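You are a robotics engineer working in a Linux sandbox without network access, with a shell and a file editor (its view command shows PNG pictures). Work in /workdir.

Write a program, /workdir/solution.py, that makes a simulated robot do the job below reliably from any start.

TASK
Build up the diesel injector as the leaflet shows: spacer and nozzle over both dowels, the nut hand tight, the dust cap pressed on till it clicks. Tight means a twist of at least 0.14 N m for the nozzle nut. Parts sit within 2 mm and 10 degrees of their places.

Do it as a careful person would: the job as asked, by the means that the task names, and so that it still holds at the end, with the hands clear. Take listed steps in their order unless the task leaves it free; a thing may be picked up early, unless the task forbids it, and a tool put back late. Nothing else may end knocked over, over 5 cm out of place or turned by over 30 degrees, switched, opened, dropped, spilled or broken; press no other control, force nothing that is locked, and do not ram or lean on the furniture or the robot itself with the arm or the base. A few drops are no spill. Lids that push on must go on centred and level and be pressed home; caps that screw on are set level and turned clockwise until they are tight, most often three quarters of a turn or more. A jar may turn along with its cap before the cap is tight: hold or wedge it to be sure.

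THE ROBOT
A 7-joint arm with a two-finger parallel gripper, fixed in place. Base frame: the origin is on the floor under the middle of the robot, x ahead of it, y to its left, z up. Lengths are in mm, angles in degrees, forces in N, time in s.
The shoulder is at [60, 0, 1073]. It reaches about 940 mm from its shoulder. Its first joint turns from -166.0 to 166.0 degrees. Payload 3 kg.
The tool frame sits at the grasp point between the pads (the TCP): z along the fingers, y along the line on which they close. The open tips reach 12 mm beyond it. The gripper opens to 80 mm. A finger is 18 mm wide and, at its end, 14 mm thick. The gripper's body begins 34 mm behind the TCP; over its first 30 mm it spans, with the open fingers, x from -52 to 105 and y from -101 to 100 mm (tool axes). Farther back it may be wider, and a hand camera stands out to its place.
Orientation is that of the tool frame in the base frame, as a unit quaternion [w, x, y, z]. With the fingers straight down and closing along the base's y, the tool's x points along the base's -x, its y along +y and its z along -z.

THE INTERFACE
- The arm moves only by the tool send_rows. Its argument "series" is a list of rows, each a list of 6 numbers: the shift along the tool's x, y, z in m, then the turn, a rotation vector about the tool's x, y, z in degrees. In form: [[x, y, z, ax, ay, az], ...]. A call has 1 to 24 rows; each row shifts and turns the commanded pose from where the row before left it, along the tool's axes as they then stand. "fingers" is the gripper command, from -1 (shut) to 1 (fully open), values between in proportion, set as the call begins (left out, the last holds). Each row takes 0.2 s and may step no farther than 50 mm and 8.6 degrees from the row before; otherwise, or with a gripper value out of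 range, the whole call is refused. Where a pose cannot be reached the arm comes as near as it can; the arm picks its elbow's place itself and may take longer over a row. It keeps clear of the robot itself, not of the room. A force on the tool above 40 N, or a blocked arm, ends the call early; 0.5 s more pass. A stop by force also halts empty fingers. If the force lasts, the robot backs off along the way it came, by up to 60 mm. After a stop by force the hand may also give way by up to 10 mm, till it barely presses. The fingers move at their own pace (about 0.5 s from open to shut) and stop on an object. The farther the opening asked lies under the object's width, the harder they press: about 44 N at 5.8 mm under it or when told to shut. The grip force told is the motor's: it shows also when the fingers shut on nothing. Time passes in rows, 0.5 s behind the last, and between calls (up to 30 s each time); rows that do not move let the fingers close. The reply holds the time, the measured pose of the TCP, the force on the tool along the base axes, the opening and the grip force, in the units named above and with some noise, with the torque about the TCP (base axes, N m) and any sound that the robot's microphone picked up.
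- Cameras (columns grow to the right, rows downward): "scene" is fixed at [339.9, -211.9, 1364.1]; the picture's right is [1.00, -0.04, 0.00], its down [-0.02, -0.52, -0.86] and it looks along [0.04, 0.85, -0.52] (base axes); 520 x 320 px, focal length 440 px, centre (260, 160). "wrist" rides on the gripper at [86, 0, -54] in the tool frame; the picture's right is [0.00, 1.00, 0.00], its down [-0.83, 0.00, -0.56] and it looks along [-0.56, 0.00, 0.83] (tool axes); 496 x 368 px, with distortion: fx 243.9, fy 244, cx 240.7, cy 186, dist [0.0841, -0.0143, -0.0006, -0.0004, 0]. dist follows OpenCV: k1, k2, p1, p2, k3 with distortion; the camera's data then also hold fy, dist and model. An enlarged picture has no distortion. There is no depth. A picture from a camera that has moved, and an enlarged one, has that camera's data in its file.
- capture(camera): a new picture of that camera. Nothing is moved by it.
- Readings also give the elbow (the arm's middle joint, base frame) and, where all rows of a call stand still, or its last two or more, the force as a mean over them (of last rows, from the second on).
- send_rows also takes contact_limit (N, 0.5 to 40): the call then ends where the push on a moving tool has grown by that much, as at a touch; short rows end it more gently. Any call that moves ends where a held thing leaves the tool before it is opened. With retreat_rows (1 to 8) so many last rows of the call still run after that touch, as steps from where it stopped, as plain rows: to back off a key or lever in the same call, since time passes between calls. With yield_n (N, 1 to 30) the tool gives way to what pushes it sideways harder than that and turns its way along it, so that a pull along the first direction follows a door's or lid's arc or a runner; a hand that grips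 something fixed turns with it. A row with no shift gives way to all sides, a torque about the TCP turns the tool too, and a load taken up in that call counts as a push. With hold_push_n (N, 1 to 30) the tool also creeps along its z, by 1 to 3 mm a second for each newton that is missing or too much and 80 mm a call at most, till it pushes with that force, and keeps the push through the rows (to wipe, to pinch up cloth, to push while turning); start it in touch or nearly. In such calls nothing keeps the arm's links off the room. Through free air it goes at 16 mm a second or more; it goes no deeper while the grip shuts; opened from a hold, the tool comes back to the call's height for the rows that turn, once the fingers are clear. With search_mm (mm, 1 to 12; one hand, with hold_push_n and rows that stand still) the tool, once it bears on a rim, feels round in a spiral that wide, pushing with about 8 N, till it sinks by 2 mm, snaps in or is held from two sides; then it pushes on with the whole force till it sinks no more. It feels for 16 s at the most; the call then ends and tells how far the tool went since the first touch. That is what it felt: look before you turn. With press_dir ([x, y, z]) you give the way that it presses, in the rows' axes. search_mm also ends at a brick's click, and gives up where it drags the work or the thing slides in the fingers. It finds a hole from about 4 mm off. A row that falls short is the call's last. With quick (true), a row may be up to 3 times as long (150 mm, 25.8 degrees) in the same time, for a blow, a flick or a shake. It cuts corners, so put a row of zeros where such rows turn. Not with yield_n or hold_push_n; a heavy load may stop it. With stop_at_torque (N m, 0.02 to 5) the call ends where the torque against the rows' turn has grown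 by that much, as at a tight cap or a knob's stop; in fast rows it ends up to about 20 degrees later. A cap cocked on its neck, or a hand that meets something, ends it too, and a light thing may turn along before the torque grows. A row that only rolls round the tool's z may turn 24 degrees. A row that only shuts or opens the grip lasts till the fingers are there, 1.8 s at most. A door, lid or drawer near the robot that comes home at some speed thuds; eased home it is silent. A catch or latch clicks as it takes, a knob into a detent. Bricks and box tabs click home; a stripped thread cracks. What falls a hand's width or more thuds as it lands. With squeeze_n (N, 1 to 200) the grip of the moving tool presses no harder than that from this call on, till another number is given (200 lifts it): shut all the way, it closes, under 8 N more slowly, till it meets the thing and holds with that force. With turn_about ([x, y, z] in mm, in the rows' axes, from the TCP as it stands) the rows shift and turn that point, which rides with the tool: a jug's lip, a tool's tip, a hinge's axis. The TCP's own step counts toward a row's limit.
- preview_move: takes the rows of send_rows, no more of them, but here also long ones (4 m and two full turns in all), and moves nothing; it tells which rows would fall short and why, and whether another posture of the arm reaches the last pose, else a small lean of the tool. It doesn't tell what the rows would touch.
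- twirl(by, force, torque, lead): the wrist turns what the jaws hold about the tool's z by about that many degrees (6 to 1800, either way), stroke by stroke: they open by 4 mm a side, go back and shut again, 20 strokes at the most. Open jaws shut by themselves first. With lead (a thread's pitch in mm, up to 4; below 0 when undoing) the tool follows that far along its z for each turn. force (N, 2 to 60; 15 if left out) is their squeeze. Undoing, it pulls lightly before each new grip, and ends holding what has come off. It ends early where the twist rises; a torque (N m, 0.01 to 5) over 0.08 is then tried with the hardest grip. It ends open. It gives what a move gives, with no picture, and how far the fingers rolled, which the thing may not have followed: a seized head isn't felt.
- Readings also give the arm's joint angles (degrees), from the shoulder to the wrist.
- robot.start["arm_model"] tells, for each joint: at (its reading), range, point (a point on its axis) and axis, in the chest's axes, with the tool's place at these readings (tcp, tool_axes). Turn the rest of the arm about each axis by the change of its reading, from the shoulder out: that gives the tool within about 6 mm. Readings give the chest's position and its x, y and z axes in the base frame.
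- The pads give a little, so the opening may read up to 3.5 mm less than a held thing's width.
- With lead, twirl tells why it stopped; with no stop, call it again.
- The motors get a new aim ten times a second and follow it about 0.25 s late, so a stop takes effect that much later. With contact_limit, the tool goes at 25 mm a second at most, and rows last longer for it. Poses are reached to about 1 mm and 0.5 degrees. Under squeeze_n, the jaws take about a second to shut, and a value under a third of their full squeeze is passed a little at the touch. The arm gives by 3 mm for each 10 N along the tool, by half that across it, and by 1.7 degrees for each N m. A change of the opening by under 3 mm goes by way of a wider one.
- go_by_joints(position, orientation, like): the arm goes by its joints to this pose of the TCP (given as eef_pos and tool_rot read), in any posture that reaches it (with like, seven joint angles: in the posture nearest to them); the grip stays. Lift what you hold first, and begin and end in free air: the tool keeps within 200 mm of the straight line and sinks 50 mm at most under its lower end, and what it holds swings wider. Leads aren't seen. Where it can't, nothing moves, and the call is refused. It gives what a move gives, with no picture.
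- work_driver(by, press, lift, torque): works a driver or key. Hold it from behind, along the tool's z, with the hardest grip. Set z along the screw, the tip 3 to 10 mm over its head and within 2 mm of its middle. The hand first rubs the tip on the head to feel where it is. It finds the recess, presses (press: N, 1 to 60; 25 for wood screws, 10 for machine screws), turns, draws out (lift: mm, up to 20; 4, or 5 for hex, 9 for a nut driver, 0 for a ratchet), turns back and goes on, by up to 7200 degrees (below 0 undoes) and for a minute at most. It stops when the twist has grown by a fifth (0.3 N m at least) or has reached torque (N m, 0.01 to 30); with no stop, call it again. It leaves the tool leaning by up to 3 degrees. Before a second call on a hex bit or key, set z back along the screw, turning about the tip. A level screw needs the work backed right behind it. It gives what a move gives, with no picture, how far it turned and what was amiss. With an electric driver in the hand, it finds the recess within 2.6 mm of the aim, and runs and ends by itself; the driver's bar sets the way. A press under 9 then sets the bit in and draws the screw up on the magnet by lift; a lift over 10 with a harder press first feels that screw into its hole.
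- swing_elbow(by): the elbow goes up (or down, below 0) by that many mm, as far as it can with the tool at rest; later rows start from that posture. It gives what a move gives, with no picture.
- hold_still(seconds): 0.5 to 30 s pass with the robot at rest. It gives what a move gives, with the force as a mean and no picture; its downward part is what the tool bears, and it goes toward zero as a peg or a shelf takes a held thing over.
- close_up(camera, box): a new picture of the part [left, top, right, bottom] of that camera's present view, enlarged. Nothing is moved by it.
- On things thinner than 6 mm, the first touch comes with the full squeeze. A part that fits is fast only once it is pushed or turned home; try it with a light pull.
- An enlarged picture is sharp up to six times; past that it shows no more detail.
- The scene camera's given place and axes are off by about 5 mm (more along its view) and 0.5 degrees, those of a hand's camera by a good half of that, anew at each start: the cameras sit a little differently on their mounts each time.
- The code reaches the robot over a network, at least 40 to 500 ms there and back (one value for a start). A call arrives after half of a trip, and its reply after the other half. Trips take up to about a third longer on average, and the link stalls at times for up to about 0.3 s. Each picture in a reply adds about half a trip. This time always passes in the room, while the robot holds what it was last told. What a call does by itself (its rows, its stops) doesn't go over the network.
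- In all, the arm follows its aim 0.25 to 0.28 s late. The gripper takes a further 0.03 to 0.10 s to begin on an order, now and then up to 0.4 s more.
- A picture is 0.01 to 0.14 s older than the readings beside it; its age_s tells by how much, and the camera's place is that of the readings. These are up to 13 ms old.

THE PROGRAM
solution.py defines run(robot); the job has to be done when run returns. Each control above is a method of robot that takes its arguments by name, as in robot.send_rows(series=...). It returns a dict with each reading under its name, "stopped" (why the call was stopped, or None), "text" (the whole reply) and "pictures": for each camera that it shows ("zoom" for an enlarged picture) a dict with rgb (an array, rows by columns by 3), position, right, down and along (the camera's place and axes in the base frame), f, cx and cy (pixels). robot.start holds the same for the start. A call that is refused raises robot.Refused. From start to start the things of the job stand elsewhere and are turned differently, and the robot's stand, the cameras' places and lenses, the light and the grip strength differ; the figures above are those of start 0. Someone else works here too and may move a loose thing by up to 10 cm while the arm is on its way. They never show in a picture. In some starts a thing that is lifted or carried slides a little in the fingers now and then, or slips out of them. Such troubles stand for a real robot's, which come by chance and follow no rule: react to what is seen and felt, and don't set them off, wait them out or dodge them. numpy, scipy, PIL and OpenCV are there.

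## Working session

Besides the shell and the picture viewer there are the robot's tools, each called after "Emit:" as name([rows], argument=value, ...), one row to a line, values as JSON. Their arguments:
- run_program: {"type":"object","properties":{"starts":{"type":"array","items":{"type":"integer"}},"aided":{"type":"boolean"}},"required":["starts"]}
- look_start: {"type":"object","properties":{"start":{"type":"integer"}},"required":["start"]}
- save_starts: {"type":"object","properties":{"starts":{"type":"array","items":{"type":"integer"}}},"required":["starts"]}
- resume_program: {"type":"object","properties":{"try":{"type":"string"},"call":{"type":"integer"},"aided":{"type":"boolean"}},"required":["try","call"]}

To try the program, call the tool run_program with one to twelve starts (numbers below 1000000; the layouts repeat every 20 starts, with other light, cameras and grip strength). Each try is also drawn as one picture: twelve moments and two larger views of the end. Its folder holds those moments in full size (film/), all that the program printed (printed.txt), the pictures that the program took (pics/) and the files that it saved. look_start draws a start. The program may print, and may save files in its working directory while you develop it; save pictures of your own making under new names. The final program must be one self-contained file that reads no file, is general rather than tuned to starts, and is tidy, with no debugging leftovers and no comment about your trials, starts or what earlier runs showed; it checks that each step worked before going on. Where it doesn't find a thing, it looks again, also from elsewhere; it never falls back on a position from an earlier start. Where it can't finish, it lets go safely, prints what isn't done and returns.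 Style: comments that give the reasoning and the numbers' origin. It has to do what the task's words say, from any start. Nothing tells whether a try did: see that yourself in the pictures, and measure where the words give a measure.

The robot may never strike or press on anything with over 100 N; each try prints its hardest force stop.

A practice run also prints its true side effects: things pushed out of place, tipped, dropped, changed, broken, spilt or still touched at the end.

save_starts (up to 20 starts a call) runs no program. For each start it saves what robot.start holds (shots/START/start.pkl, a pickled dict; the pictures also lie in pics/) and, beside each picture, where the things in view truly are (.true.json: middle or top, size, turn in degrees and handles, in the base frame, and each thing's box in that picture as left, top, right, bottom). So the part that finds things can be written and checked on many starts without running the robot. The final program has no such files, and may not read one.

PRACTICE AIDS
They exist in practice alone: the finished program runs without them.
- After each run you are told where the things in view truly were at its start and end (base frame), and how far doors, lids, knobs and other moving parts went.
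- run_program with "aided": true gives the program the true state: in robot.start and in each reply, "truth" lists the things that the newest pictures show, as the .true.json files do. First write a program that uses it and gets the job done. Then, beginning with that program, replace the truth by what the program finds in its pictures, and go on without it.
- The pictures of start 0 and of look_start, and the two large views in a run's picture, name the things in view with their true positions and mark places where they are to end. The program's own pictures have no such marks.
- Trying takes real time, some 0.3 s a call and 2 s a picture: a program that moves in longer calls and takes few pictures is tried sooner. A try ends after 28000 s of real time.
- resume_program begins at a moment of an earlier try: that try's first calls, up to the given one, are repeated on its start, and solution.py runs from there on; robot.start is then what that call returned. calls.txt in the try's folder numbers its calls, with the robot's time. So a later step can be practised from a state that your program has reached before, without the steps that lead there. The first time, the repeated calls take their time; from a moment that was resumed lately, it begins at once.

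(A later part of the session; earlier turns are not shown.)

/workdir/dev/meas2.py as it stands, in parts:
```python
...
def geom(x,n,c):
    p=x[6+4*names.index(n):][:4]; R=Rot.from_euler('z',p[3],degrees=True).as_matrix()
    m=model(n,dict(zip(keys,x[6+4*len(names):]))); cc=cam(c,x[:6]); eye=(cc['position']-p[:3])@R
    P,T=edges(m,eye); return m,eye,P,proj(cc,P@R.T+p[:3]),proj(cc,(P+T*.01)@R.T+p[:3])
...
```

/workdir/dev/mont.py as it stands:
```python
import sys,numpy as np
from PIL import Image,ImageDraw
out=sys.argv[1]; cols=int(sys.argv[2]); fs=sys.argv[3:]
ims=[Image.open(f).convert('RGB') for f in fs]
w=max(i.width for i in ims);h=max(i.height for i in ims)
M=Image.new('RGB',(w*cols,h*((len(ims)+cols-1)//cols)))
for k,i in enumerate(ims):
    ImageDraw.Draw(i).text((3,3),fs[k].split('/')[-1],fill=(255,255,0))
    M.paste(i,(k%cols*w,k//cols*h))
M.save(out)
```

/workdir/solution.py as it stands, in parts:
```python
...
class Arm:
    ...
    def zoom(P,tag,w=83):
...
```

View /workdir/dev/m.png

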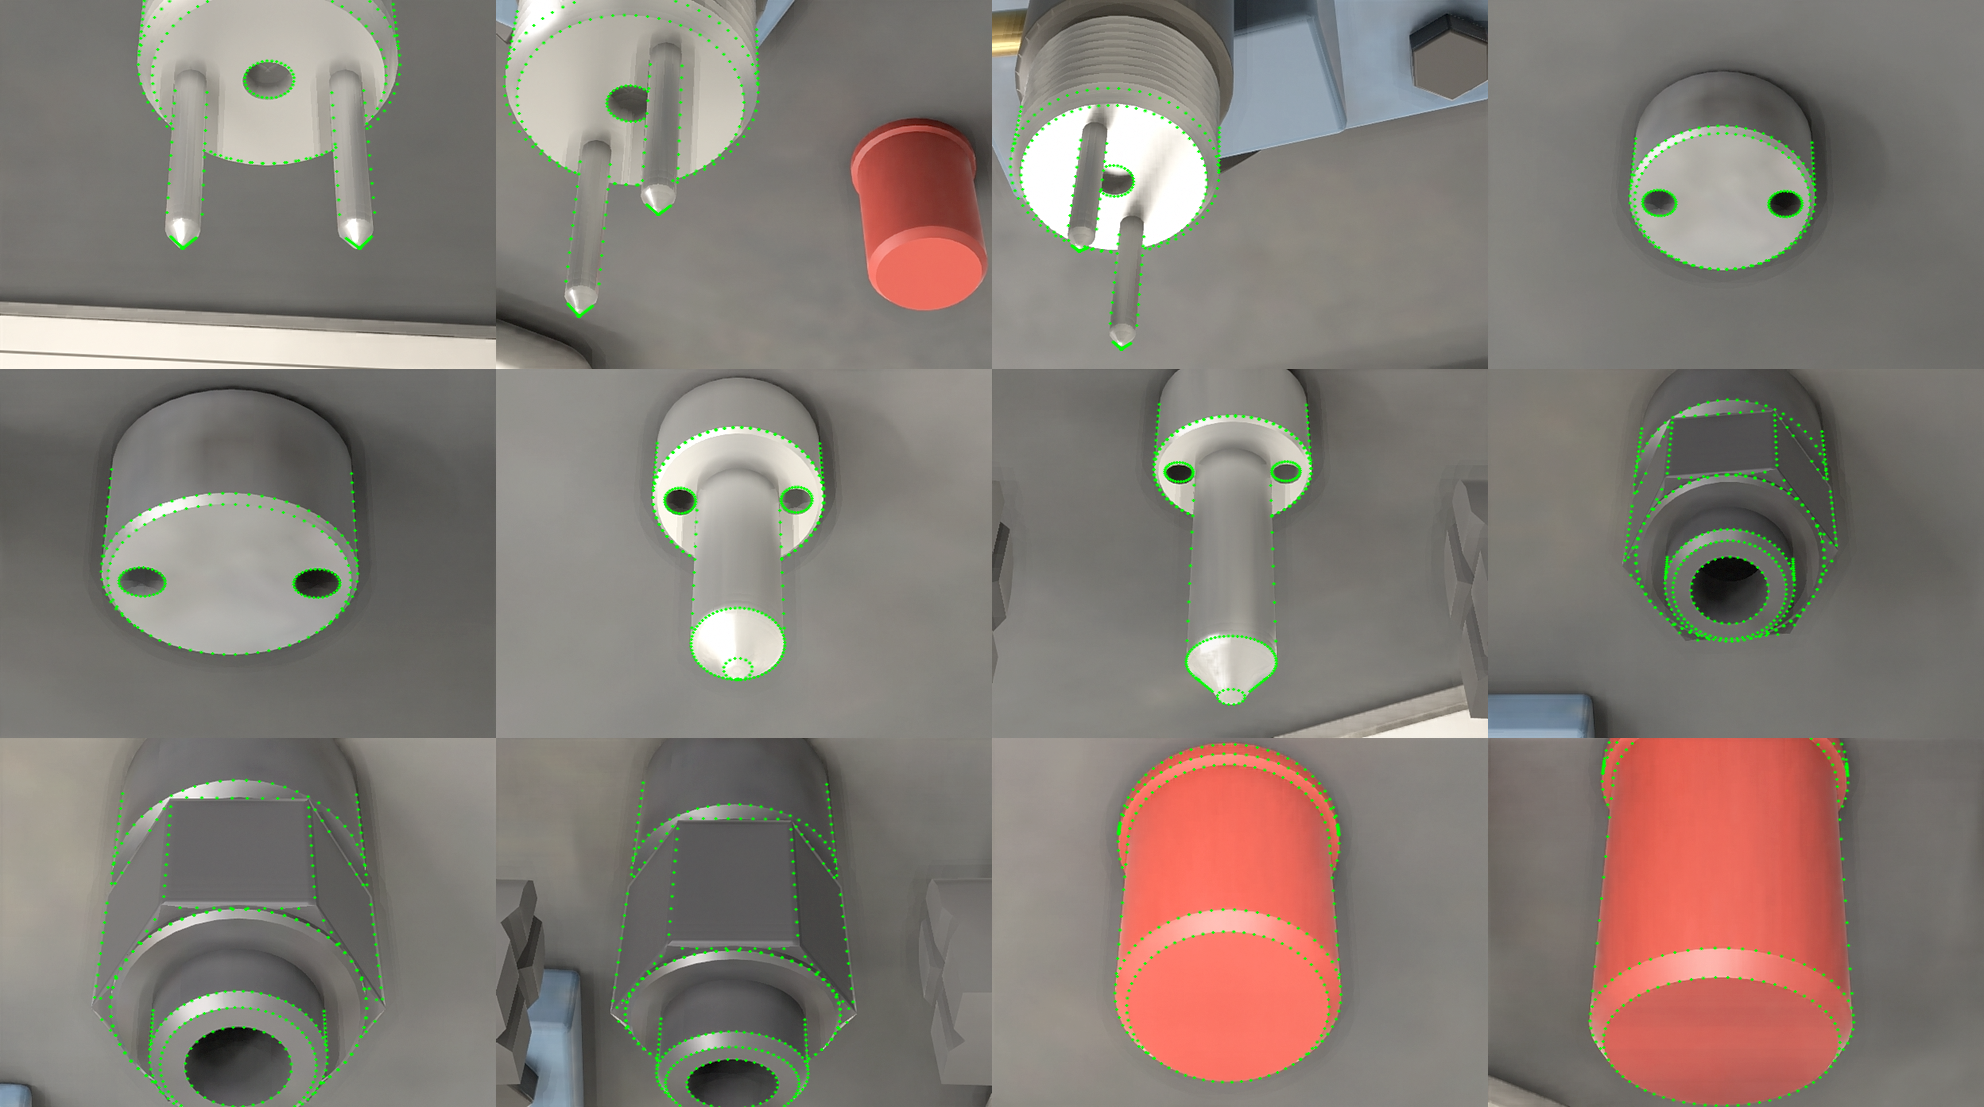

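```bash
mkdir -p /workdir/src; cd /workdir; cat > src/10_geometry.py <<'E'
import cv2
import numpy as np
from scipy.ndimage import map_coordinates
from scipy.spatial.transform import Rotation

UP = np.array([0.0, 0.0, 1.0])


# ---------------------------------------------------------------- geometry
# Lengths are in mm and angles in degrees. A pose is a 4 x 4 matrix.

def pose(position=(0, 0, 0), turn=(0, 0, 0)):
    """The pose with this position and this rotation vector."""
    result = np.eye(4)
    result[:3, :3] = Rotation.from_rotvec(np.radians(turn)).as_matrix()
    result[:3, 3] = position
    return result


def upright(position, yaw=0.0):
    return pose(position, (0, 0, yaw))


def hand_down(position, heading):
    """The tool pose with the fingers straight down and the camera's side toward heading."""
    return upright(position, heading) @ pose(turn=(180, 0, 0))


def moved(frame, shift=(0, 0, 0), turn=(0, 0, 0)):
    """The frame shifted, and turned about its own origin, along the base axes."""
    result = pose(frame[:3, 3] + shift, turn)
    result[:3, :3] = result[:3, :3] @ frame[:3, :3]
    return result


def apply(frame, points):
    return np.asarray(points, float) @ frame[:3, :3].T + frame[:3, 3]


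def inverse(frame):
    return np.linalg.inv(frame)


def turn_of(matrix):
    return np.degrees(Rotation.from_matrix(matrix[:3, :3]).as_rotvec())


def bearing(vector):
    return np.degrees(np.arctan2(vector[1], vector[0]))


def yaw_of(frame):
    return bearing(frame[:3, 0])


def tilt_of(frame):
    return np.degrees(np.arccos(np.clip(frame[2, 2], -1, 1)))


def toward(heading):
    return np.array([np.cos(np.radians(heading)), np.sin(np.radians(heading)), 0.0])


def wrap(angle, period=360.0):
    return (angle + period / 2) % period - period / 2


def length(vector):
    return np.linalg.norm(vector, axis=-1)


def unit(vector):
    return vector / np.maximum(length(vector), 1e-9)[..., None]

E
cat > src/20_shapes.py <<'E'

# ---------------------------------------------------------------- the parts

class Shape:
    """The edges that a turned part shows. Its z is its axis, its x the line of its holes.

    solids: (x of the axis, [(radius, z), ...]) for each body of revolution
    rings: (x of the middle, radius, z) for each sharp circular edge
    hexagon: (radius over the corners, lower z, upper z); its flats face along x
    period: the turn about z after which it looks the same
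    """

    def __init__(self, solids, rings, hexagon=None, period=None):
        self.solids = [(x, np.array(profile, float)) for x, profile in solids]
        self.hexagon = hexagon
        self.period = period
        self.radius = max(abs(x) + profile[:, 0].max() for x, profile in self.solids)
        self.height = max(profile[-1, 1] for _, profile in self.solids)
        self.sharp = [self._ring(*ring) for ring in rings]
        if hexagon:
            radius, low, high = hexagon
            corners = [radius * toward(30 + 60 * k) for k in range(7)]
            for a, b in zip(corners, corners[1:]):
                self.sharp += [self._line(a + low * UP, a + high * UP),
                               self._line(a + low * UP, b + low * UP),
                               self._line(a + high * UP, b + high * UP)]

    @staticmethod
    def _ring(x, radius, z):
        # A small hole gets half as many points as a rim: it alone tells the turn.
        count = 64 if radius > 3 else 32
        angle = (np.arange(count) + 0.5) * 2 * np.pi / count
        return (np.c_[x + radius * np.cos(angle), radius * np.sin(angle), np.full(count, z)],
                np.c_[-np.sin(angle), np.cos(angle), np.zeros(count)])

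    @staticmethod
    def _line(a, b):
        count = max(3, int(length(b - a)))
        share = (np.arange(count)[:, None] + 0.5) / count
        return a + share * (b - a), np.tile(unit(b - a), (count, 1))

    def _outlines(self, eye):
        """The lines along which the cylinders and cones curve away from the eye."""
        for x, profile in self.solids:
            axis = np.array([x, 0.0, 0.0])
            distance, heading = length((eye - axis)[:2]), bearing(eye - axis)
            for (r0, z0), (r1, z1) in zip(profile, profile[1:]):
                if z1 - z0 < 1.5:
                    continue
                cosine = (r0 + (r1 - r0) * (eye[2] - z0) / (z1 - z0)) / max(distance, 1e-6)
                if abs(cosine) < 1:
                    for side in (-1, 1):
                        out = toward(heading + side * np.degrees(np.arccos(cosine)))
                        yield self._line(axis + r0 * out + z0 * UP, axis + r1 * out + z1 * UP)

    def hides(self, points, eye):
        """Which points have the part between themselves and the eye."""
        way = points[:, None] + unit(eye - points)[:, None] * np.geomspace(0.3, 60, 30)[:, None]
        x, y, z = way[..., 0], way[..., 1], way[..., 2]
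        inside = np.zeros(x.shape, bool)
        for middle, profile in self.solids:
            radius = np.interp(z, profile[:, 1], profile[:, 0], left=0, right=0)
            inside |= np.hypot(x - middle, y) < radius - 0.05
        if self.hexagon:
            radius, low, high = self.hexagon
            across = np.abs(way @ np.array([toward(a) for a in (0, 60, 120)]).T).max(-1)
            inside |= (across < radius * np.sqrt(3) / 2 - 0.05) & (z > low) & (z < high)
        return inside.any(1)

    def edges(self, eye):
        """Points on the edges that the eye sees, and their directions, in the part's frame."""
        points, directions = map(np.vstack, zip(*self.sharp, *self._outlines(eye)))
        seen = ~self.hides(points, eye)
        return points[seen], directions[seen]


# All sizes were measured in enlarged pictures of the hand camera, to about 0.1 mm.
PITCH_RADIUS = 6.12     # from the axis to each dowel and each dowel hole
DOWEL_HEIGHT = 17.3


def dowel_holes(z):
    return [(side * PITCH_RADIUS, 1.62, z) for side in (-1, 1)]


# The injector body has its origin in the middle of its top face, the others in their foot.
BODY = Shape(
    solids=[(0, [(10.4, -11), (10.4, -1.15), (9.3, 0)])]
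    + [(side * PITCH_RADIUS, [(1.25, 0), (1.25, 15.6), (0.1, DOWEL_HEIGHT)]) for side in (-1, 1)],
    rings=[(0, 10.4, -1.15), (0, 9.3, 0), (0, 1.97, 0)], period=180)
SPACER = Shape(
    solids=[(0, [(9, 0), (9, 9.5), (8.5, 10)])],
    rings=[(0, 9, 0.4), (0, 9, 9.5), (0, 8.5, 10)] + dowel_holes(10), period=180)
NOZZLE = Shape(
    solids=[(0, [(9, 0), (9, 10.5), (8.5, 11), (4.3, 11.01), (4.3, 34.1), (1.5, 37), (0.8, 37.6)])],
    rings=[(0, 9, 0.4), (0, 9, 10.5), (0, 8.5, 11), (0, 4.3, 34.1)] + dowel_holes(11), period=180)
NUT = Shape(
    solids=[(0, [(13.4, 0), (13.4, 17.3), (11.8, 18.5), (11.8, 37.3), (11.2, 38), (8, 38.01),
                 (8, 44), (7, 45)])],
    rings=[(0, 13.4, 0.5), (0, 13.4, 17.3), (0, 12, 37.3), (0, 8, 44), (0, 7, 45), (0, 4.77, 45)],
    hexagon=(13.8, 18.7, 36.7), period=60)
CAP = Shape(
    solids=[(0, [(11.4, 0), (11.4, 1.8), (10.4, 2.2), (10.2, 24.8), (9.05, 26.4)])],
    rings=[(0, 11.4, 0), (0, 11.4, 1.8), (0, 10.4, 2.2), (0, 10.2, 24.8), (0, 9.05, 26.4)])

E
cat > src/30_vision.py <<'E'

# ---------------------------------------------------------------- pictures

def stated_frame(picture):
    """The camera's pose as the robot states it: x to the right, y down, z along the view."""
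    frame = pose(picture["position"])
    axes = np.array([picture["right"], picture["down"], picture["along"]], float).T
    frame[:3, :3] = Rotation.from_matrix(axes).as_matrix()
    return frame


class View:
    """A picture without distortion, and the camera's pose corrected by its mounting error."""

    def __init__(self, picture, mount_error=np.eye(4)):
        self.rgb = np.asarray(picture["rgb"])
        self.stated = stated_frame(picture)
        self.frame = self.stated @ mount_error
        self.f = float(picture["f"])
        # Array indices count from the middle of the first pixel.
        self.centre = np.array([picture["cx"], picture["cy"]], float) - 0.5
        self.size = np.array(self.rgb.shape[1::-1])
        # The root evens out edges on the black nut and on bright steel.
        self.smooth = cv2.GaussianBlur(np.sqrt(self.rgb.astype(np.float32)), (0, 0), 1.0)
        gx, gy = (cv2.Sobel(self.smooth, -1, d, 1 - d, scale=1 / 8) for d in (1, 0))
        power = (gx * gx + gy * gy).sum(2)
        self.faint = max(0.06, 3 * np.sqrt(np.median(power)))    # weaker slopes are grain
        # Edge directions with their angle doubled, so that light-to-dark equals dark-to-light.
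        doubled = np.dstack([(gx * gx - gy * gy).sum(2), (2 * gx * gy).sum(2)])
        self.field = doubled / (power + np.float32(self.faint ** 2))[..., None]

    @property
    def eye(self):
        return self.frame[:3, 3]

    def pixels(self, in_camera):
        return self.centre + self.f * in_camera[..., :2] / np.maximum(in_camera[..., 2:], 1e-3)

    def project(self, points):
        return self.pixels(apply(inverse(self.frame), points))

    def shows(self, pixels, margin=0):
        return ((pixels >= margin) & (pixels <= self.size - 1 - margin)).all(-1)

    def on_plane(self, pixel, point, normal=UP):
        """Where the ray of a pixel meets the plane through point."""
        ray = self.frame[:3, :3] @ np.append((pixel - self.centre) / self.f, 1.0)
        return self.eye + ray * ((point - self.eye) @ normal) / (ray @ normal)

    def outline(self, shape, place):
        """The shape's visible edge points: in its frame, in the picture, and their normals."""
        points, directions = shape.edges(apply(inverse(place), self.eye))
        pixels = self.project(apply(place, points))
        along = unit(self.project(apply(place, points + 0.01 * directions)) - pixels)
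        return points, pixels, along[:, ::-1] * [1, -1]

    def support(self, shape, place):
        """How well the picture bears out the shape at this place: 0 not at all, 1 at best."""
        _, pixels, normals = self.outline(shape, place)
        shown = self.shows(pixels)
        if shown.sum() < 0.4 * len(shown):
            return 0.0
        found = np.stack([map_coordinates(self.field[..., k], pixels[shown].T[::-1], order=1)
                          for k in (0, 1)], 1)
        return float((found * doubled_angle(normals[shown])).sum(1).mean())

    def search(self, shape, guesses, reach, normal=UP, slack=0.35):
        """Slides each guess by up to reach over the picture; returns (match, pose), best first.

        The part stays on its plane with that normal. Edges may be off by about slack.
        """
        distance = length(guesses[0][:3, 3] - self.eye)
        per_mm = self.f / distance
        step = max(1, int(per_mm * slack / 1.5))
        field = cv2.GaussianBlur(self.field, (0, 0), max(0.6, per_mm * slack / 2))[::step, ::step]
        span = int(np.ceil(reach * per_mm / step))
        results = []
        for guess in guesses:
            _, pixels, normals = self.outline(shape, guess)
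            cells = np.round(pixels / step).astype(int)
            low, high = cells.min(0), cells.max(0) + 1
            if (high - low > 3 * self.size / step).any():
                continue
            template = np.zeros((*(high - low)[::-1], 2), np.float32)
            np.add.at(template, tuple((cells - low).T[::-1]), doubled_angle(normals) / len(cells))
            offset = np.float32([[1, 0, span - low[0]], [0, 1, span - low[1]]])
            window = cv2.warpAffine(field, offset, tuple(map(int, high - low + 2 * span)))
            _, match, _, best = cv2.minMaxLoc(cv2.matchTemplate(window, template, cv2.TM_CCORR))
            middle = apply(guess, shape.height / 2 * UP)
            pixel = self.project(middle) + (np.array(best) - span) * step
            results.append((match, moved(guess, self.on_plane(pixel, middle, normal) - middle)))
        return sorted(results, key=lambda result: -result[0])

    def edge_pairs(self, shape, place, reach):
        """Pairs the shape's edge points with the picture's edges up to reach pixels away."""
        points, pixels, normals = self.outline(shape, place)
        shown = self.shows(pixels, reach + 2)
        points, pixels, normals = points[shown], pixels[shown], normals[shown]
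        steps = np.arange(-reach - 1, reach + 1.01, 0.25)
        path = pixels[:, None] + normals[:, None] * steps[:, None]
        colours = np.stack([map_coordinates(self.smooth[..., k], [path[..., 1], path[..., 0]],
                                            order=1) for k in range(3)], -1)
        slope, steps = length(colours[:, 8:] - colours[:, :-8]) / 2, steps[4:-4]
        peak = np.zeros(slope.shape, bool)
        peak[:, 1:-1] = (slope[:, 1:-1] >= slope[:, :-2]) & (slope[:, 1:-1] > slope[:, 2:])
        # Among clear edges the nearest counts, not the strongest: chamfers make close pairs.
        clear = peak * slope ** 2 / (slope ** 2 + (2 * self.faint) ** 2)
        best = (clear * np.exp(-(steps / reach) ** 2)).argmax(1)
        weight = clear[np.arange(len(best)), best]
        return points, pixels + normals * steps[best][:, None], normals, weight


def doubled_angle(normals):
    x, y = normals.T
    return np.c_[x * x - y * y, 2 * x * y]


def fit(shape, views, guess, spread, mount_spread=None, reaches=(7, 5, 4, 3, 2.5, 2, 2)):
    """The pose near guess that lays the shape's edges on those of the pictures.

    spread: how far it may be off: three shifts along the base axes and three turns about them.
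    With mount_spread the camera's place on its mount is fitted too, and the views are corrected.
    """
    spread = np.maximum(np.r_[spread, mount_spread or []], 1e-3)
    frames = [view.frame for view in views]

    def unpack(x):
        slip = pose(x[6:9], x[9:]) if mount_spread else np.eye(4)
        return moved(guess, x[:3], x[3:6]), [frame @ slip for frame in frames]

    def misses(x, pairs):
        place, cameras = unpack(x)
        return np.concatenate([
            ((view.pixels(apply(inverse(camera) @ place, points)) - found) * normals).sum(1)
            for view, camera, (points, found, normals, _) in zip(views, cameras, pairs)])

    x = np.zeros(len(spread))
    place = guess
    for reach in reaches:
        pairs = [view.edge_pairs(shape, place, reach) for view in views]
        clarity = np.concatenate([pair[3] for pair in pairs])
        start = misses(x, pairs)
        slopes = np.stack([(misses(x + nudge, pairs) - start) / 1e-3
                           for nudge in 1e-3 * np.eye(len(x))], 1)
        change = np.zeros(len(x))
        for _ in range(6):
            # Neighbouring points err together, so each counts as if it were 2 pixels off.
            weight = clarity / (1 + ((start + slopes @ change) / (reach / 3)) ** 2) / 2 ** 2
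            change = -np.linalg.solve(slopes.T * weight @ slopes + np.diag(spread ** -2),
                                      slopes.T * weight @ start + x / spread ** 2)
        x += change
        place, cameras = unpack(x)
        for view, camera in zip(views, cameras):
            view.frame = camera
    return place


def turns_of(shape, place, step=10):
    """The place with the part turned about its axis in every way that looks different."""
    return [place @ pose(turn=(0, 0, yaw)) for yaw in np.arange(0, shape.period or step, step)]


def locate(shape, view, guesses, reach, spread, normal=UP, tries=3):
    """The best fit that grows out of the guesses, as (support, pose)."""
    places = [fit(shape, [view], place, spread)
              for _, place in view.search(shape, guesses, reach, normal)[:tries]]
    return max(((view.support(shape, place), place) for place in places),
               key=lambda result: result[0], default=(0.0, guesses[0]))

E
cat > dev/util.py <<'E'
import sys,json,glob,pickle,os,re
from PIL import Image
for f in sorted(glob.glob('/workdir/src/[1-8]*.py')): exec(compile(open(f).read(),f,'exec'))
np.set_printoptions(suppress=True,precision=2,linewidth=160)
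def load(f):
    c={k:np.array(v) if isinstance(v,list) else v for k,v in json.load(open(f[:-4]+'.json')).items()}
    c['rgb']=np.array(Image.open(f).convert('RGB')); return c
def overlay(view,shape,place,txt='',im=None,col=(0,255,0)):
    if im is None: im=(255*(view.rgb/255.)**.7).astype(np.uint8)
    for u in view.outline(shape,place)[1]:
        if abs(u).max()<2000: cv2.circle(im,(int(u[0]*16),int(u[1]*16)),12,col,-1,cv2.LINE_AA,4)
    cv2.putText(im,txt,(3,14),0,.5,(255,255,0),1,cv2.LINE_AA); return im
def sheet(ims,cols=4,out='/workdir/dev/m.png',scale=1):
    h=max(i.shape[0] for i in ims); w=max(i.shape[1] for i in ims)
    M=np.zeros((h*((len(ims)+cols-1)//cols),w*cols,3),np.uint8)
    for k,i in enumerate(ims): M[k//cols*h:][:i.shape[0],k%cols*w:][:,:i.shape[1]]=i if i.ndim==3 else i[...,None]
    if scale!=1: M=cv2.resize(M,None,fx=scale,fy=scale,interpolation=cv2.INTER_AREA)
    Image.fromarray(M).save(out)
E
cat > dev/t1.py <<'E'
from util import *
import time
fs=sorted(glob.glob('runs/004_start0/pics/*zoom.png'))
views=[View(load(f)) for f in fs]
t=time.time()
for v in views:
    s,p=locate(BODY,v,turns_of(BODY,upright([522,480,845.7])),15,[3,3,3,0,0,5]); print(round(s,2),p[:3,3],yaw_of(p),v.faint)
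print(time.time()-t)
E0=pose([2.01,0.22,-6.53],[-0.08,-0.2,0.25])
ims=[]
for sh,P,fs in [(SPACER,[447,406,740],['3/018','5/030','5/033']),(NOZZLE,[506,624,740],['3/024','5/066','5/069']),(NUT,[387,477,740],['3/030','5/048','5/051']),(CAP,[637,489,740],['3/036','5/084','5/087'])]:
    for f in fs:
        v=View(load(f'runs/00{f[0]}_start0/pics/{f[2:]}_zoom.png'),E0)
        s,p=locate(sh,v,turns_of(sh,upright(np.array(P)+[4,-3,2])),12,[3,3,3,0,0,5]); print(f,round(s,2),p[:3,3],round(yaw_of(p),1), [round(v.support(o,locate(o,v,turns_of(o,upright(P)),12,[3,3,3,0,0,5])[1]),2) for o in (SPACER,NOZZLE,NUT,CAP)])
for sh,P,f in [(SPACER,[447,406,770],'038'),(NUT,[387,477,771],'056'),(NOZZLE,[506,624,771],'074'),(CAP,[637,489,771],'092')]:
        v=View(load(f'runs/005_start0/pics/{f}_zoom.png'),E0)
        s,p=locate(sh,v,turns_of(sh,upright(np.array(P)+[0,0,0])),8,[3,3,3,3,3,5]); print(f,round(s,2),p[:3,3],round(yaw_of(p),1),tilt_of(p)); ims.append(overlay(v,sh,p))
sheet(ims)
E
python3 dev/t1.py
```

```text
0.79 [522.7  478.74 840.5 ] 135.0391102665094 0.081937626
0.73 [521.99 475.36 840.3 ] 134.99915575636598 0.11362314
0.75 [519.44 474.45 840.49] 134.77993798496695 0.10453166
0.42 [521.73 477.36 844.2 ] 138.3514291040375 0.10241154
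0.59 [517.05 480.03 840.76] 118.20125795041655 0.12480925
0.48 [520.27 479.1  844.01] 79.47996072167146 0.14902313
0.76 [522.36 478.61 840.92] 139.65953234040032 0.08002481
3.239560604095459
3/018 0.96 [446.94 405.96 739.65] 109.4 [0.96, 0.59, 0.14, 0.37]
5/030 0.97 [446.91 405.86 739.84] 109.5 [0.97, 0.72, 0.15, 0.32]
5/033 0.96 [446.77 405.87 739.88] 109.5 [0.96, 0.83, 0.0, 0.31]
3/024 0.94 [506.13 624.71 739.68] 103.2 [0.82, 0.94, 0.15, 0.36]
5/066 0.94 [506.33 624.54 739.46] 103.0 [0.84, 0.94, 0.12, 0.33]
5/069 0.94 [506.05 624.58 739.95] 103.0 [0.87, 0.94, 0.16, 0.14]
3/030 0.78 [387.18 477.36 739.95] 49.7 [0.22, 0.2, 0.78, 0.38]
5/048 0.77 [387.1  477.34 739.97] 49.4 [0.28, 0.16, 0.77, 0.25]
5/051 0.42 [384.91 475.35 741.6 ] 50.0 [0.23, 0.17, 0.72, 0.26]
3/036 0.94 [636.71 489.32 740.19] 0.0 [0.33, 0.22, 0.23, 0.94]
5/084 0.95 [636.87 489.35 740.07] 0.0 [0.26, 0.21, 0.17, 0.95]
5/087 0.9 [636.99 489.5  739.95] 0.0 [0.16, 0.13, 0.12, 0.9]
038 0.83 [445.62 406.24 769.56] 109.7 0.2368939133825199
056 0.75 [386.38 478.81 770.89] 49.0 0.11300925688051708
074 0.65 [507.47 623.69 770.32] 103.3 0.20161517856727657
092 0.81 [637.73 491.28 771.76] 0.0 0.5670402171968554
```

```bash
cd /workdir; cat > src/40_arm.py <<'E'

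# ---------------------------------------------------------------- the arm

ROWS_PER_CALL = 24
REST = [0.0] * 6
FULL_OPENING = 80.0


def wrist_turn(tool):
    """How far the camera's side is turned from facing the robot.

    The last joint allows about -119 to 209, so the wrap lies in the middle of the gap.
    """
    return wrap(yaw_of(tool) - bearing(tool[:3, 3]) - 180 - 45) + 45


class Arm:
    """Moves the tool to poses in the base frame and takes the pictures."""

    def __init__(self, robot):
        self.robot = robot
        self.state = robot.start
        self.aim = self.pose          # rows count from the commanded pose, which isn't reported
        self.mount_error = np.eye(4)
        self.mounts = [inverse(self.pose) @ stated_frame(robot.start["pictures"]["wrist"])]
        self.heard = ""

    @property
    def pose(self):
        w, x, y, z = self.state["tool_rot"]
        result = pose(self.state["eef_pos"])
        result[:3, :3] = Rotation.from_quat([x, y, z, w]).as_matrix()
        return result

    @property
    def opening(self):
        return self.state["grip_width"]

    @property
    def force(self):
        return np.array(self.state["contact_force"], float)

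    @property
    def mount(self):
        """The stated pose of the hand camera on the tool; the median removes the rounding."""
        return pose(np.median([m[:3, 3] for m in self.mounts], 0),
                    np.median([turn_of(inverse(self.mounts[0]) @ m) for m in self.mounts], 0)
                    @ self.mounts[0][:3, :3].T) @ pose(turn=turn_of(self.mounts[0]))

    def call(self, control, **arguments):
        """Runs a control; returns whether it ran to its end."""
        self.state = getattr(self.robot, control)(**arguments)
        self.heard += str(self.state.get("sound") or "")
        return not self.state["stopped"]

    def move(self, target, step=40.0, **options):
        """Goes in a straight line, at most step a row; returns whether it got there unhindered."""
        start = self.aim
        shift = target[:3, 3] - start[:3, 3]
        turn = turn_of(inverse(start) @ target)
        row_turn = 20 if length(turn[:2]) < 0.01 and length(shift) < 0.01 else 8
        count = max(1, int(np.ceil(max(length(shift) / step, length(turn) / row_turn))))
        rows = [[*((start @ pose(turn=turn * k / count))[:3, :3].T @ shift / count / 1000),
                 *(turn / count)] for k in range(count)]
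        rows = np.array(rows).tolist()
        for first in range(0, count, ROWS_PER_CALL):
            if not self.call("send_rows", series=rows[first:first + ROWS_PER_CALL], **options):
                # A stop leaves the commanded pose on the line, as far along as the tool got.
                share = np.clip((self.pose - start)[:3, 3] @ shift / max(shift @ shift, 1e-9), 0, 1)
                self.aim = moved(start, share * shift) @ pose(turn=share * turn)
                if length((self.aim - self.pose)[:3, 3]) > 3 or length(turn) > 2:
                    self.aim = self.pose
                return False
        self.aim = target
        if length((self.pose - target)[:3, 3]) > 4:
            self.aim = self.pose
            return False
        return True

    def shift(self, by, **options):
        return self.move(moved(self.aim, by), **options)

    def swing(self, target, **options):
        """As move, but the hand turns the way round that the last joint allows."""
        turn = (wrist_turn(target) - wrist_turn(self.aim)
                + wrap(bearing(target[:3, 3]) - bearing(self.aim[:3, 3])))
        if abs(turn) > 150:
            halfway = moved(self.aim, (target - self.aim)[:3, 3] / 2, (0, 0, turn / 2))
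            if not self.move(halfway, **options):
                return False
        return self.move(target, **options)

    def rest(self):
        self.call("send_rows", series=[REST])

    def settle(self, target, within, tries=12):
        """Corrects the aim until the tool is truly within that distance of target, sideways.

        Each joint sticks and then slips by about 0.1 degrees, 1 mm at the tool, so a small
        correction may do nothing or too much. Half corrections are repeated till one lands.
        """
        self.move(target)
        for _ in range(tries):
            miss = (target - self.pose)[:3, 3]
            if length(miss[:2]) <= within:
                break
            self.shift(0.5 * miss * [1, 1, 0.5])
        # The offset that has built up is what it takes to be at target: keep it from here on.
        self.aim = target

    def set_fingers(self, opening, **options):
        self.call("send_rows", series=[REST], fingers=2 * opening / FULL_OPENING - 1, **options)

    def look(self, point, width):
        """An enlarged picture of the hand camera that is about width across at point."""
        stated = self.robot.start["pictures"]["wrist"]
        x, y, z = apply(inverse(self.pose @ self.mount @ self.mount_error), point)
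        radial = 1 + stated["dist"][0] * (x * x + y * y) / z ** 2
        size = np.array(stated["rgb"].shape[1::-1], float)
        middle = np.array([stated["cx"], stated["cy"]]) + stated["f"] * radial * np.array([x, y]) / z
        half = size / 2 * np.clip(stated["f"] * width / z / size[0], 1 / 6, 1)
        middle = np.clip(middle, half, size - half)
        box = np.round(np.r_[middle - half, middle + half]).astype(int).tolist()
        picture = self.robot.close_up(camera="wrist", box=box)["pictures"]["zoom"]
        view = View(picture, self.mount_error)
        self.mounts.append(inverse(self.pose) @ view.stated)
        return view

    def tool_in(self, view):
        """The tool's pose at the moment of a picture."""
        return view.stated @ inverse(self.mount)

E
cat > dev/exp1.py <<'E'

def st(arm,tag):
    s=arm.state; print(tag,s['time_s'],s['eef_pos'],'F',s['contact_force'],'T',s['torque'],'w',s['grip_width'],s['grasp_force'],'|',s['stopped'],'|',[l for l in s['text'].split('\n') if l.split(':')[0] not in ('time_s','eef_pos','tool_rot','contact_force','torque','grip_width','grasp_force','joint angles','elbow','chest position','chest axes',"joints allow a turn about the tool's z of")],[k for k in s if k not in('stopped', 'text', 'time_s', 'eef_pos', 'tool_rot', 'contact_force', 'torque', 'grip_width', 'grasp_force', 'joint angles', 'elbow', "joints allow a turn about the tool's z of", 'chest position', 'chest axes', 'truth', 'pictures')])
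def tr(arm,name):
    r=arm.robot.capture(camera='scene'); print('TRUTH',[t for t in r['truth'] if name in t['name']])
def pick(arm,T,name,shape,heading,gz,opening):
    P=np.array(T[name]['centre']); P[2]=T[name]['foot_top_z'][0]
    arm.move(moved(arm.aim,[0,0,945-arm.aim[2,3]]))
    arm.swing(hand_down([P[0],P[1],945],heading),fingers=opening/40-1)
    arm.move(hand_down(P+[0,0,gz+50],heading))
    v=arm.look(P+UP*shape.height/2,70)
    s,place=locate(shape,v,turns_of(shape,upright(P)),10,[3,3,2,0,0,5]); print(name,s,place[:3,3],yaw_of(place))
    tgt=hand_down(place[:3,3]+[0,0,gz],heading)
    arm.move(moved(tgt,[0,0,10])); arm.move(tgt,contact_limit=6); st(arm,'down')
    arm.set_fingers(0); st(arm,'grip')
    held=inverse(arm.pose)@place
    arm.move(moved(arm.aim,[0,0,945-arm.aim[2,3]]))
    return held
def inhand(arm,shape,held):
    v=arm.look(apply(arm.pose@held,UP*shape.height/2),max(35,shape.height*1.7))
    tool=arm.tool_in(v)
    s,place=locate(shape,v,[moved(tool@held,[0,0,dz]) for dz in(0,-2,2)],5,[3,3,3,3,3,5])
    new=inverse(tool)@place; print('inhand',s,held[:3,3],new[:3,3],turn_of(inverse(held)@new)); return new
def target(arm,held,seat,period):
    c=[seat@pose(turn=(0,0,a))@inverse(held) for a in np.arange(0,360,period)]
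    return min(c,key=lambda t:abs(wrist_turn(t)))
def run(robot):
    np.set_printoptions(suppress=True,precision=2)
    arm=Arm(robot); arm.mount_error=pose([2.01,0.22,-6.53],[-0.08,-0.2,0.25])
    T={t['name']:t for t in robot.start['truth']}
    body=upright([519.24,477.66,845.7],-45.4)
    for name,shape,heading,gz,z0 in [('spacer disc',SPACER,215,13.5,0),('injector nozzle',NOZZLE,215,14,10)]:
        held=pick(arm,T,name,shape,heading,gz,36)
        seat=moved(body,[0,0,z0])
        t=target(arm,held,seat,180)
        arm.swing(moved(t,[0,0,945-t[2,3]])); arm.move(moved(t,[0,0,DOWEL_HEIGHT-z0+8]))
        held=inhand(arm,shape,held); t=target(arm,held,seat,180)
        arm.settle(moved(t,[0,0,DOWEL_HEIGHT-z0+2]),0.35); st(arm,'settled'); print('err',(arm.pose-t)[:3,3])
        for dz in (DOWEL_HEIGHT-z0-3,-1.5):
            ok=arm.move(moved(t,[0,0,dz]),step=2,contact_limit=8); st(arm,'push'); print('err',(arm.pose-t)[:3,3])
            if not ok: break
        held=inhand(arm,shape,held)
        tr(arm,name)
        arm.set_fingers(36); st(arm,'open'); arm.shift([0,0,40]); tr(arm,name)
        v=arm.look(apply(seat,UP*shape.height/2),60)
        s,place=locate(shape,v,[seat],5,[3,3,3,1,1,5]); print('seated',s,(place-seat)[:3,3],yaw_of(place))
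    held=pick(arm,T,'nozzle nut',NUT,200,30,50)
    t=hand_down(body[:3,3]+[0,0,30],225)
    arm.swing(moved(t,[0,0,945-t[2,3]]))
    held=inhand(arm,NUT,held); t=target(arm,held,body,60)
    arm.settle(moved(t,[0,0,52]),0.5)
    arm.move(moved(t,[0,0,-15]),step=4,contact_limit=5); st(arm,'nut down'); print('err',(arm.pose-t)[:3,3]); tr(arm,'nut')
    held=inhand(arm,NUT,held)
E
cat src/[1-8]*.py dev/exp1.py > solution.py
```

```text
(no output)
```

Emit:
run_program(starts=[0], aided=true)

```text
start 0: the program ran to its end; ended at 72 s after 73 calls; force stops 0; side effects: none; picture: runs/006_start0/film.png
truly, at the start (base frame, mm): spacer disc middle [447.0, 406.0, 745.0], turned 110.0 degrees; injector nozzle middle [506.0, 624.0, 759.0], turned -77.0 degrees; nozzle nut middle [387.0, 477.0, 762.0], turned -130.0 degrees; red dust cap middle [637.0, 489.0, 753.0], turned 179.0 degrees
truly, at the end (base frame, mm): spacer disc middle [520.0, 478.0, 851.0], turned 135.0 degrees; injector nozzle middle [519.0, 477.0, 875.0], turned -45.0 degrees; nozzle nut middle [387.0, 515.0, 753.0], turned 40.0 degrees; red dust cap middle [637.0, 489.0, 753.0], turned 179.0 degrees; white nut tray middle [658.0, 318.0, 746.0], turned -45.0 degrees; white nozzle tray middle [359.0, 617.0, 746.0], turned -46.0 degrees; leaflet middle [644.0, 717.0, 873.0], turned -49.0 degrees
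 752.3] F [0.1, -0.7, 1.3] T [0.0, 0.08, 0.01] w 35.5 0.1 | None | [] []
grip 39.2 [506.0, 624.5, 752.3] F [0.0, 0.1, 0.4] T [0.0, 0.01, -0.02] w 17.1 43.7 | None | ['mean force: [0.36, -0.05, 1.13]'] ['mean force']
inhand 0.7959603274860066 [ 0.22 -0.23 13.27] [-0.59  0.52 12.72] [-0.38 -0.15  0.32]
settled 50.5 [519.8, 477.1, 878.1] F [0.3, -0.6, -0.6] T [-0.03, -0.01, -0.02] w 17.1 44.1 | None | [] []
err [0.3  0.12 9.68]
push 51.8 [519.4, 476.8, 873.7] F [1.4, 1.0, 0.5] T [0.04, -0.03, 0.01] w 17.1 43.7 | None | [] []
err [-0.1  -0.18  5.28]
push 53.0 [519.3, 477.1, 868.2] F [-0.2, 0.1, 3.1] T [-0.03, 0.0, 0.03] w 17.1 43.7 | None | [] []
err [-0.2   0.12 -0.22]
inhand 0.7628896489985788 [-0.59  0.52 12.72] [-0.67  0.46 12.7 ] [-0.2  -0.07  0.09]
TRUTH [{'name': 'injector nozzle', 'centre': [519.0, 477.0, 875.0], 'size': [18.0, 18.0, 37.0], 'yaw': -45.0, 'tilt': 0, 'foot_top_z': [856.0, 893.0]}]
open 54.8 [519.4, 476.4, 866.2] F [0.2, -0.3, -0.7] T [-0.01, 0.02, -0.02] w 36.2 0.1 | None | ['mean force: [0.13, -0.13, 0.98]'] ['mean force']
TRUTH [{'name': 'injector nozzle', 'centre': [519.0, 477.0, 875.0], 'size': [18.0, 18.0, 37.0], 'yaw': -45.0, 'tilt': 0, 'foot_top_z': [856.0, 893.0]}]
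seated 0.8723323955430099 [ 0.07 -0.15  0.13] -45.39499995159666
nozzle nut 0.8181902568792334 [387.09 477.26 739.92] 49.48572847386683
down 63.2 [385.7, 477.4, 770.1] F [0.0, -0.4, 0.2] T [0.01, 0.02, -0.04] w 50.1 0.0 | None | [] []
grip 64.2 [385.9, 477.1, 769.8] F [-0.4, 0.9, 0.1] T [-0.04, -0.02, -0.03] w 25.5 44.0 | None | ['mean force: [0.15, -0.38, 0.05]'] ['mean force']
inhand 0.10202651517489073 [-1.16 -0.32 29.88] [ 2.28  4.5  30.44] [ 1.7   0.38 -0.28]
nut down 71.3 [521.8, 477.3, 905.8] F [0.6, -0.4, 0.4] T [-0.01, 0.01, -0.02] w 0.0 33.3 | stopped in row 8: the force on the tool changed by as much as was asked; the commanded pose now lies on the row's line, as far along as the tool got | ["stopped in row 8: the force on the tool changed by as much as was asked; the commanded pose now lies on the row's line, as far along as the tool got"] ['stopped in row 8']
err [-1.36  1.18 29.54]
TRUTH [{'name': 'nozzle nut', 'centre': [387.0, 515.0, 753.0], 'size': [27.0, 28.0, 45.0], 'yaw': 40.0, 'tilt': 90, 'foot_top_z': [737.0, 769.0]}, {'name': 'white nut tray', 'centre': [658.0, 318.0, 746.0], 'size': [120.0, 170.0, 12.0], 'yaw': -45.0, 'tilt': 0, 'foot_top_z': [740.0, 752.0]}]
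inhand 0.10643429647256565 [ 2.28  4.5  30.44] [ 3.38  5.19 28.38] [ 0.06 -0.1   5.61]
```

```bash
cd /workdir; R=$(ls -d runs/* | tail -1); cut -c1-330 $R/printed.txt | head -48; tail -5 $R/calls.txt; python3 dev/mont.py dev/m.png 4 $R/pics/*zoom.png
```

```text
spacer disc 0.95825412108117 [446.67 406.08 739.79] 109.5404912144343
down 8.1 [447.0, 404.8, 753.3] F [-0.8, 0.1, 1.1] T [0.01, -0.04, 0.0] w 36.4 0.0 | None | [] []
grip 9.2 [447.0, 404.8, 753.2] F [-0.1, 0.4, -0.2] T [-0.02, 0.01, 0.03] w 16.5 43.6 | None | ['mean force: [0.08, -0.44, -0.26]'] ['mean force']
inhand 0.7903287030310213 [-0.46  1.24 13.41] [-0.59  0.46 13.12] [-0.18 -0.08  0.17]
settled 24.7 [519.5, 477.6, 877.0] F [-0.4, 0.1, -0.5] T [-0.01, -0.02, 0.01] w 16.5 43.5 | None | [] []
err [ 0.15  0.64 18.17]
push 25.9 [519.2, 477.8, 872.1] F [-0.4, -0.9, 0.2] T [-0.02, -0.02, -0.03] w 16.5 44.1 | None | [] []
err [-0.15  0.84 13.27]
push 28.1 [519.4, 477.1, 859.2] F [-0.6, -0.4, 5.8] T [-0.05, 0.06, 0.01] w 16.5 43.7 | None | [] []
err [0.05 0.14 0.37]
inhand 0.5668125763793894 [-0.59  0.46 13.12] [-0.87  0.49 13.3 ] [-0.12  0.08  0.05]
TRUTH [{'name': 'spacer disc', 'centre': [520.0, 478.0, 851.0], 'size': [18.0, 18.0, 10.0], 'yaw': 135.0, 'tilt': 0, 'foot_top_z': [846.0, 856.0]}]
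open 30.2 [519.5, 477.1, 859.2] F [0.1, 0.4, -0.6] T [0.01, 0.0, 0.0] w 35.5 0.2 | None | ['mean force: [-0.1, -0.02, 0.01]'] ['mean force']
TRUTH [{'name': 'spacer disc', 'centre': [520.0, 478.0, 851.0], 'size': [18.0, 18.0, 10.0], 'yaw': 135.0, 'tilt': 0, 'foot_top_z': [846.0, 856.0]}]
seated 0.6541889244508732 [-0.09  0.15 -0.18] -45.37673166778235
injector nozzle 0.9284045190166493 [505.97 624.2  739.03] 103.02397833006921
down 38.2 [505.8, 624.8, 752.3] F [0.1, -0.7, 1.3] T [0.0, 0.08, 0.01] w 35.5 0.1 | None | [] []
grip 39.2 [506.0, 624.5, 752.3] F [0.0, 0.1, 0.4] T [0.0, 0.01, -0.02] w 17.1 43.7 | None | ['mean force: [0.36, -0.05, 1.13]'] ['mean force']
inhand 0.7959603274860066 [ 0.22 -0.23 13.27] [-0.59  0.52 12.72] [-0.38 -0.15  0.32]
settled 50.5 [519.8, 477.1, 878.1] F [0.3, -0.6, -0.6] T [-0.03, -0.01, -0.02] w 17.1 44.1 | None | [] []
err [0.3  0.12 9.68]
push 51.8 [519.4, 476.8, 873.7] F [1.4, 1.0, 0.5] T [0.04, -0.03, 0.01] w 17.1 43.7 | None | [] []
err [-0.1  -0.18  5.28]
push 53.0 [519.3, 477.1, 868.2] F [-0.2, 0.1, 3.1] T [-0.03, 0.0, 0.03] w 17.1 43.7 | None | [] []
err [-0.2   0.12 -0.22]
inhand 0.7628896489985788 [-0.59  0.52 12.72] [-0.67  0.46 12.7 ] [-0.2  -0.07  0.09]
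TRUTH [{'name': 'injector nozzle', 'centre': [519.0, 477.0, 875.0], 'size': [18.0, 18.0, 37.0], 'yaw': -45.0, 'tilt': 0, 'foot_top_z': [856.0, 893.0]}]
open 54.8 [519.4, 476.4, 866.2] F [0.2, -0.3, -0.7] T [-0.01, 0.02, -0.02] w 36.2 0.1 | None | ['mean force: [0.13, -0.13, 0.98]'] ['mean force']
TRUTH [{'name': 'injector nozzle', 'centre': [519.0, 477.0, 875.0], 'size': [18.0, 18.0, 37.0], 'yaw': -45.0, 'tilt': 0, 'foot_top_z': [856.0, 893.0]}]
seated 0.8723323955430099 [ 0.07 -0.15  0.13] -45.39499995159666
nozzle nut 0.8181902568792334 [387.09 477.26 739.92] 49.48572847386683
down 63.2 [385.7, 477.4, 770.1] F [0.0, -0.4, 0.2] T [0.01, 0.02, -0.04] w 50.1 0.0 | None | [] []
grip 64.2 [385.9, 477.1, 769.8] F [-0.4, 0.9, 0.1] T [-0.04, -0.02, -0.03] w 25.5 44.0 | None | ['mean force: [0.15, -0.38, 0.05]'] ['mean force']
inhand 0.10202651517489073 [-1.16 -0.32 29.88] [ 2.28  4.5  30.44] [ 1.7   0.38 -0.28]
nut down 71.3 [521.8, 477.3, 905.8] F [0.6, -0.4, 0.4] T [-0.01, 0.01, -0.02] w 0.0 33.3 | stopped in row 8: the force on the tool changed by as much as was asked; the commanded pose now lies on the row's line, as far along as the tool got | ["stopped in row 8: the force on the tool changed by as much as was asked; the commanded
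err [-1.36  1.18 29.54]
TRUTH [{'name': 'nozzle nut', 'centre': [387.0, 515.0, 753.0], 'size': [27.0, 28.0, 45.0], 'yaw': 40.0, 'tilt': 90, 'foot_top_z': [737.0, 769.0]}, {'name': 'white nut tray', 'centre': [658.0, 318.0, 746.0], 'size': [120.0, 170.0, 12.0], 'yaw': -45.0, 'tilt': 0, 'foot_top_z': [740.0, 752.0]}]
inhand 0.10643429647256565 [ 2.28  4.5  30.44] [ 3.38  5.19 28.38] [ 0.06 -0.1   5.61]
69 66.8 s close_up
70 69.0 s send_rows
71 71.3 s send_rows
72 71.4 s capture
73 71.7 s close_up
```

```bash
cd /workdir; R=$(ls -d runs/* | tail -1); tail -14 $R/calls.txt; ls $R/film
```

```text
60 56.9 s send_rows
61 58.8 s send_rows
62 60.2 s send_rows
63 60.3 s close_up
64 62.2 s send_rows
65 63.2 s send_rows
66 64.2 s send_rows
67 65.9 s send_rows
68 66.7 s send_rows
69 66.8 s close_up
70 69.0 s send_rows
71 71.3 s send_rows
72 71.4 s capture
73 71.7 s close_up
00_0s.png
01_11s.png
02_16s.png
03_28s.png
04_29s.png
05_37s.png
06_42s.png
07_53s.png
08_54s.png
09_62s.png
10_69s.png
11_72s.png
```

View /workdir/runs/006_start0/film.png

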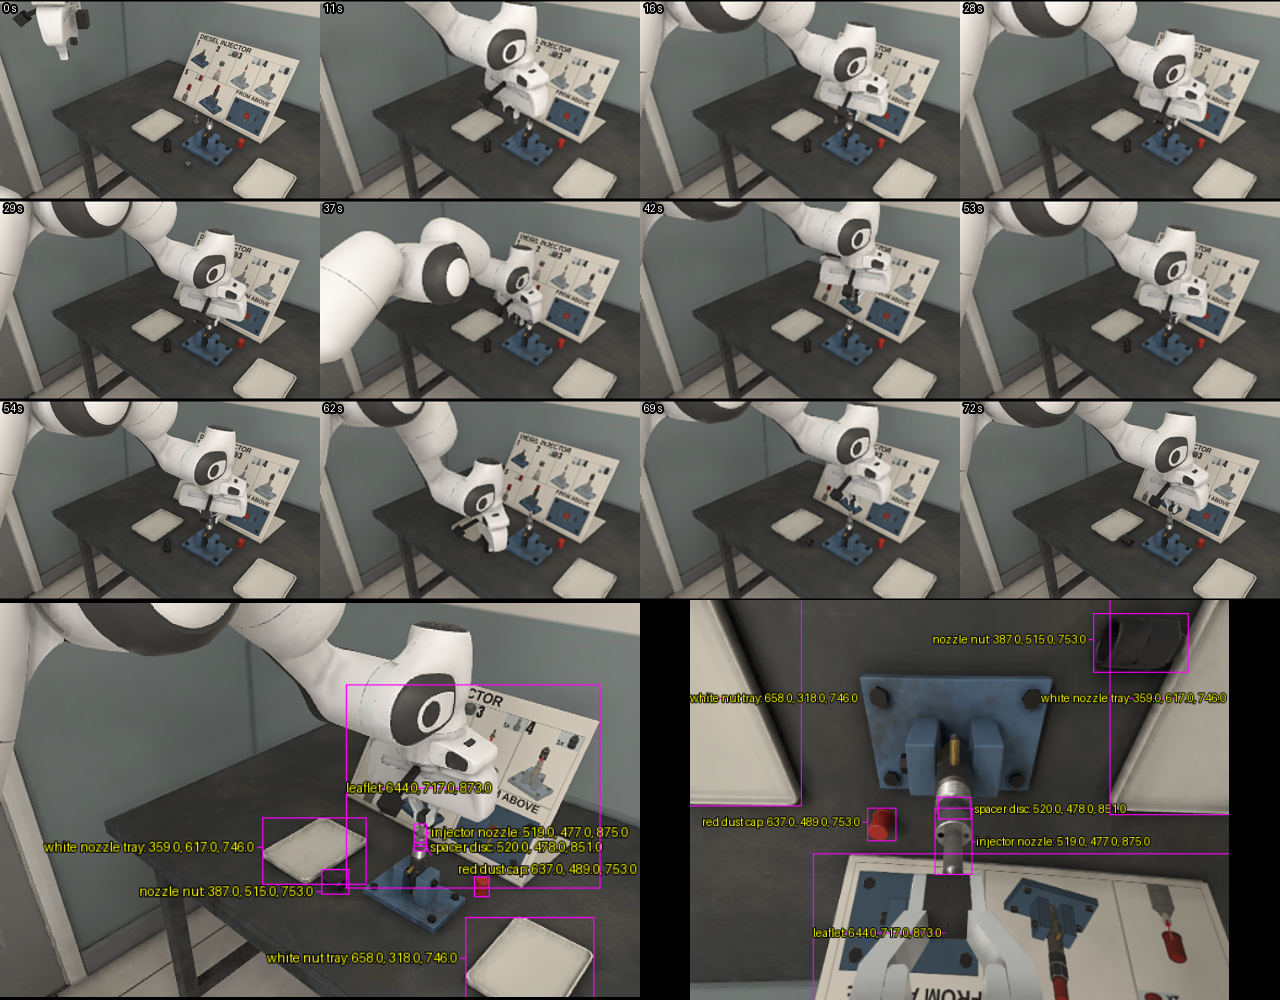

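```bash
cd /workdir; sed -n '/^def st/,/^def run/p' dev/exp1.py | head -n -1 > dev/exph.py; cat > dev/exp2.py <<'E'
def run(robot):
    np.set_printoptions(suppress=True,precision=2)
    arm=Arm.__new__(Arm); arm.robot=robot; arm.state=robot.start; arm.aim=arm.pose; arm.heard=''
    print(robot.start.keys(), robot.start.get('pictures',{}).keys())
    arm.move(moved(arm.aim,[0,0,945-arm.aim[2,3]])); st(arm,'lift'); tr(arm,'nut')
    arm.move(hand_down([519,477,945],225)); st(arm,'go'); tr(arm,'nut')
E
cat src/[1-8]*.py dev/exph.py dev/exp2.py > solution.py
```

```text
(no output)
```

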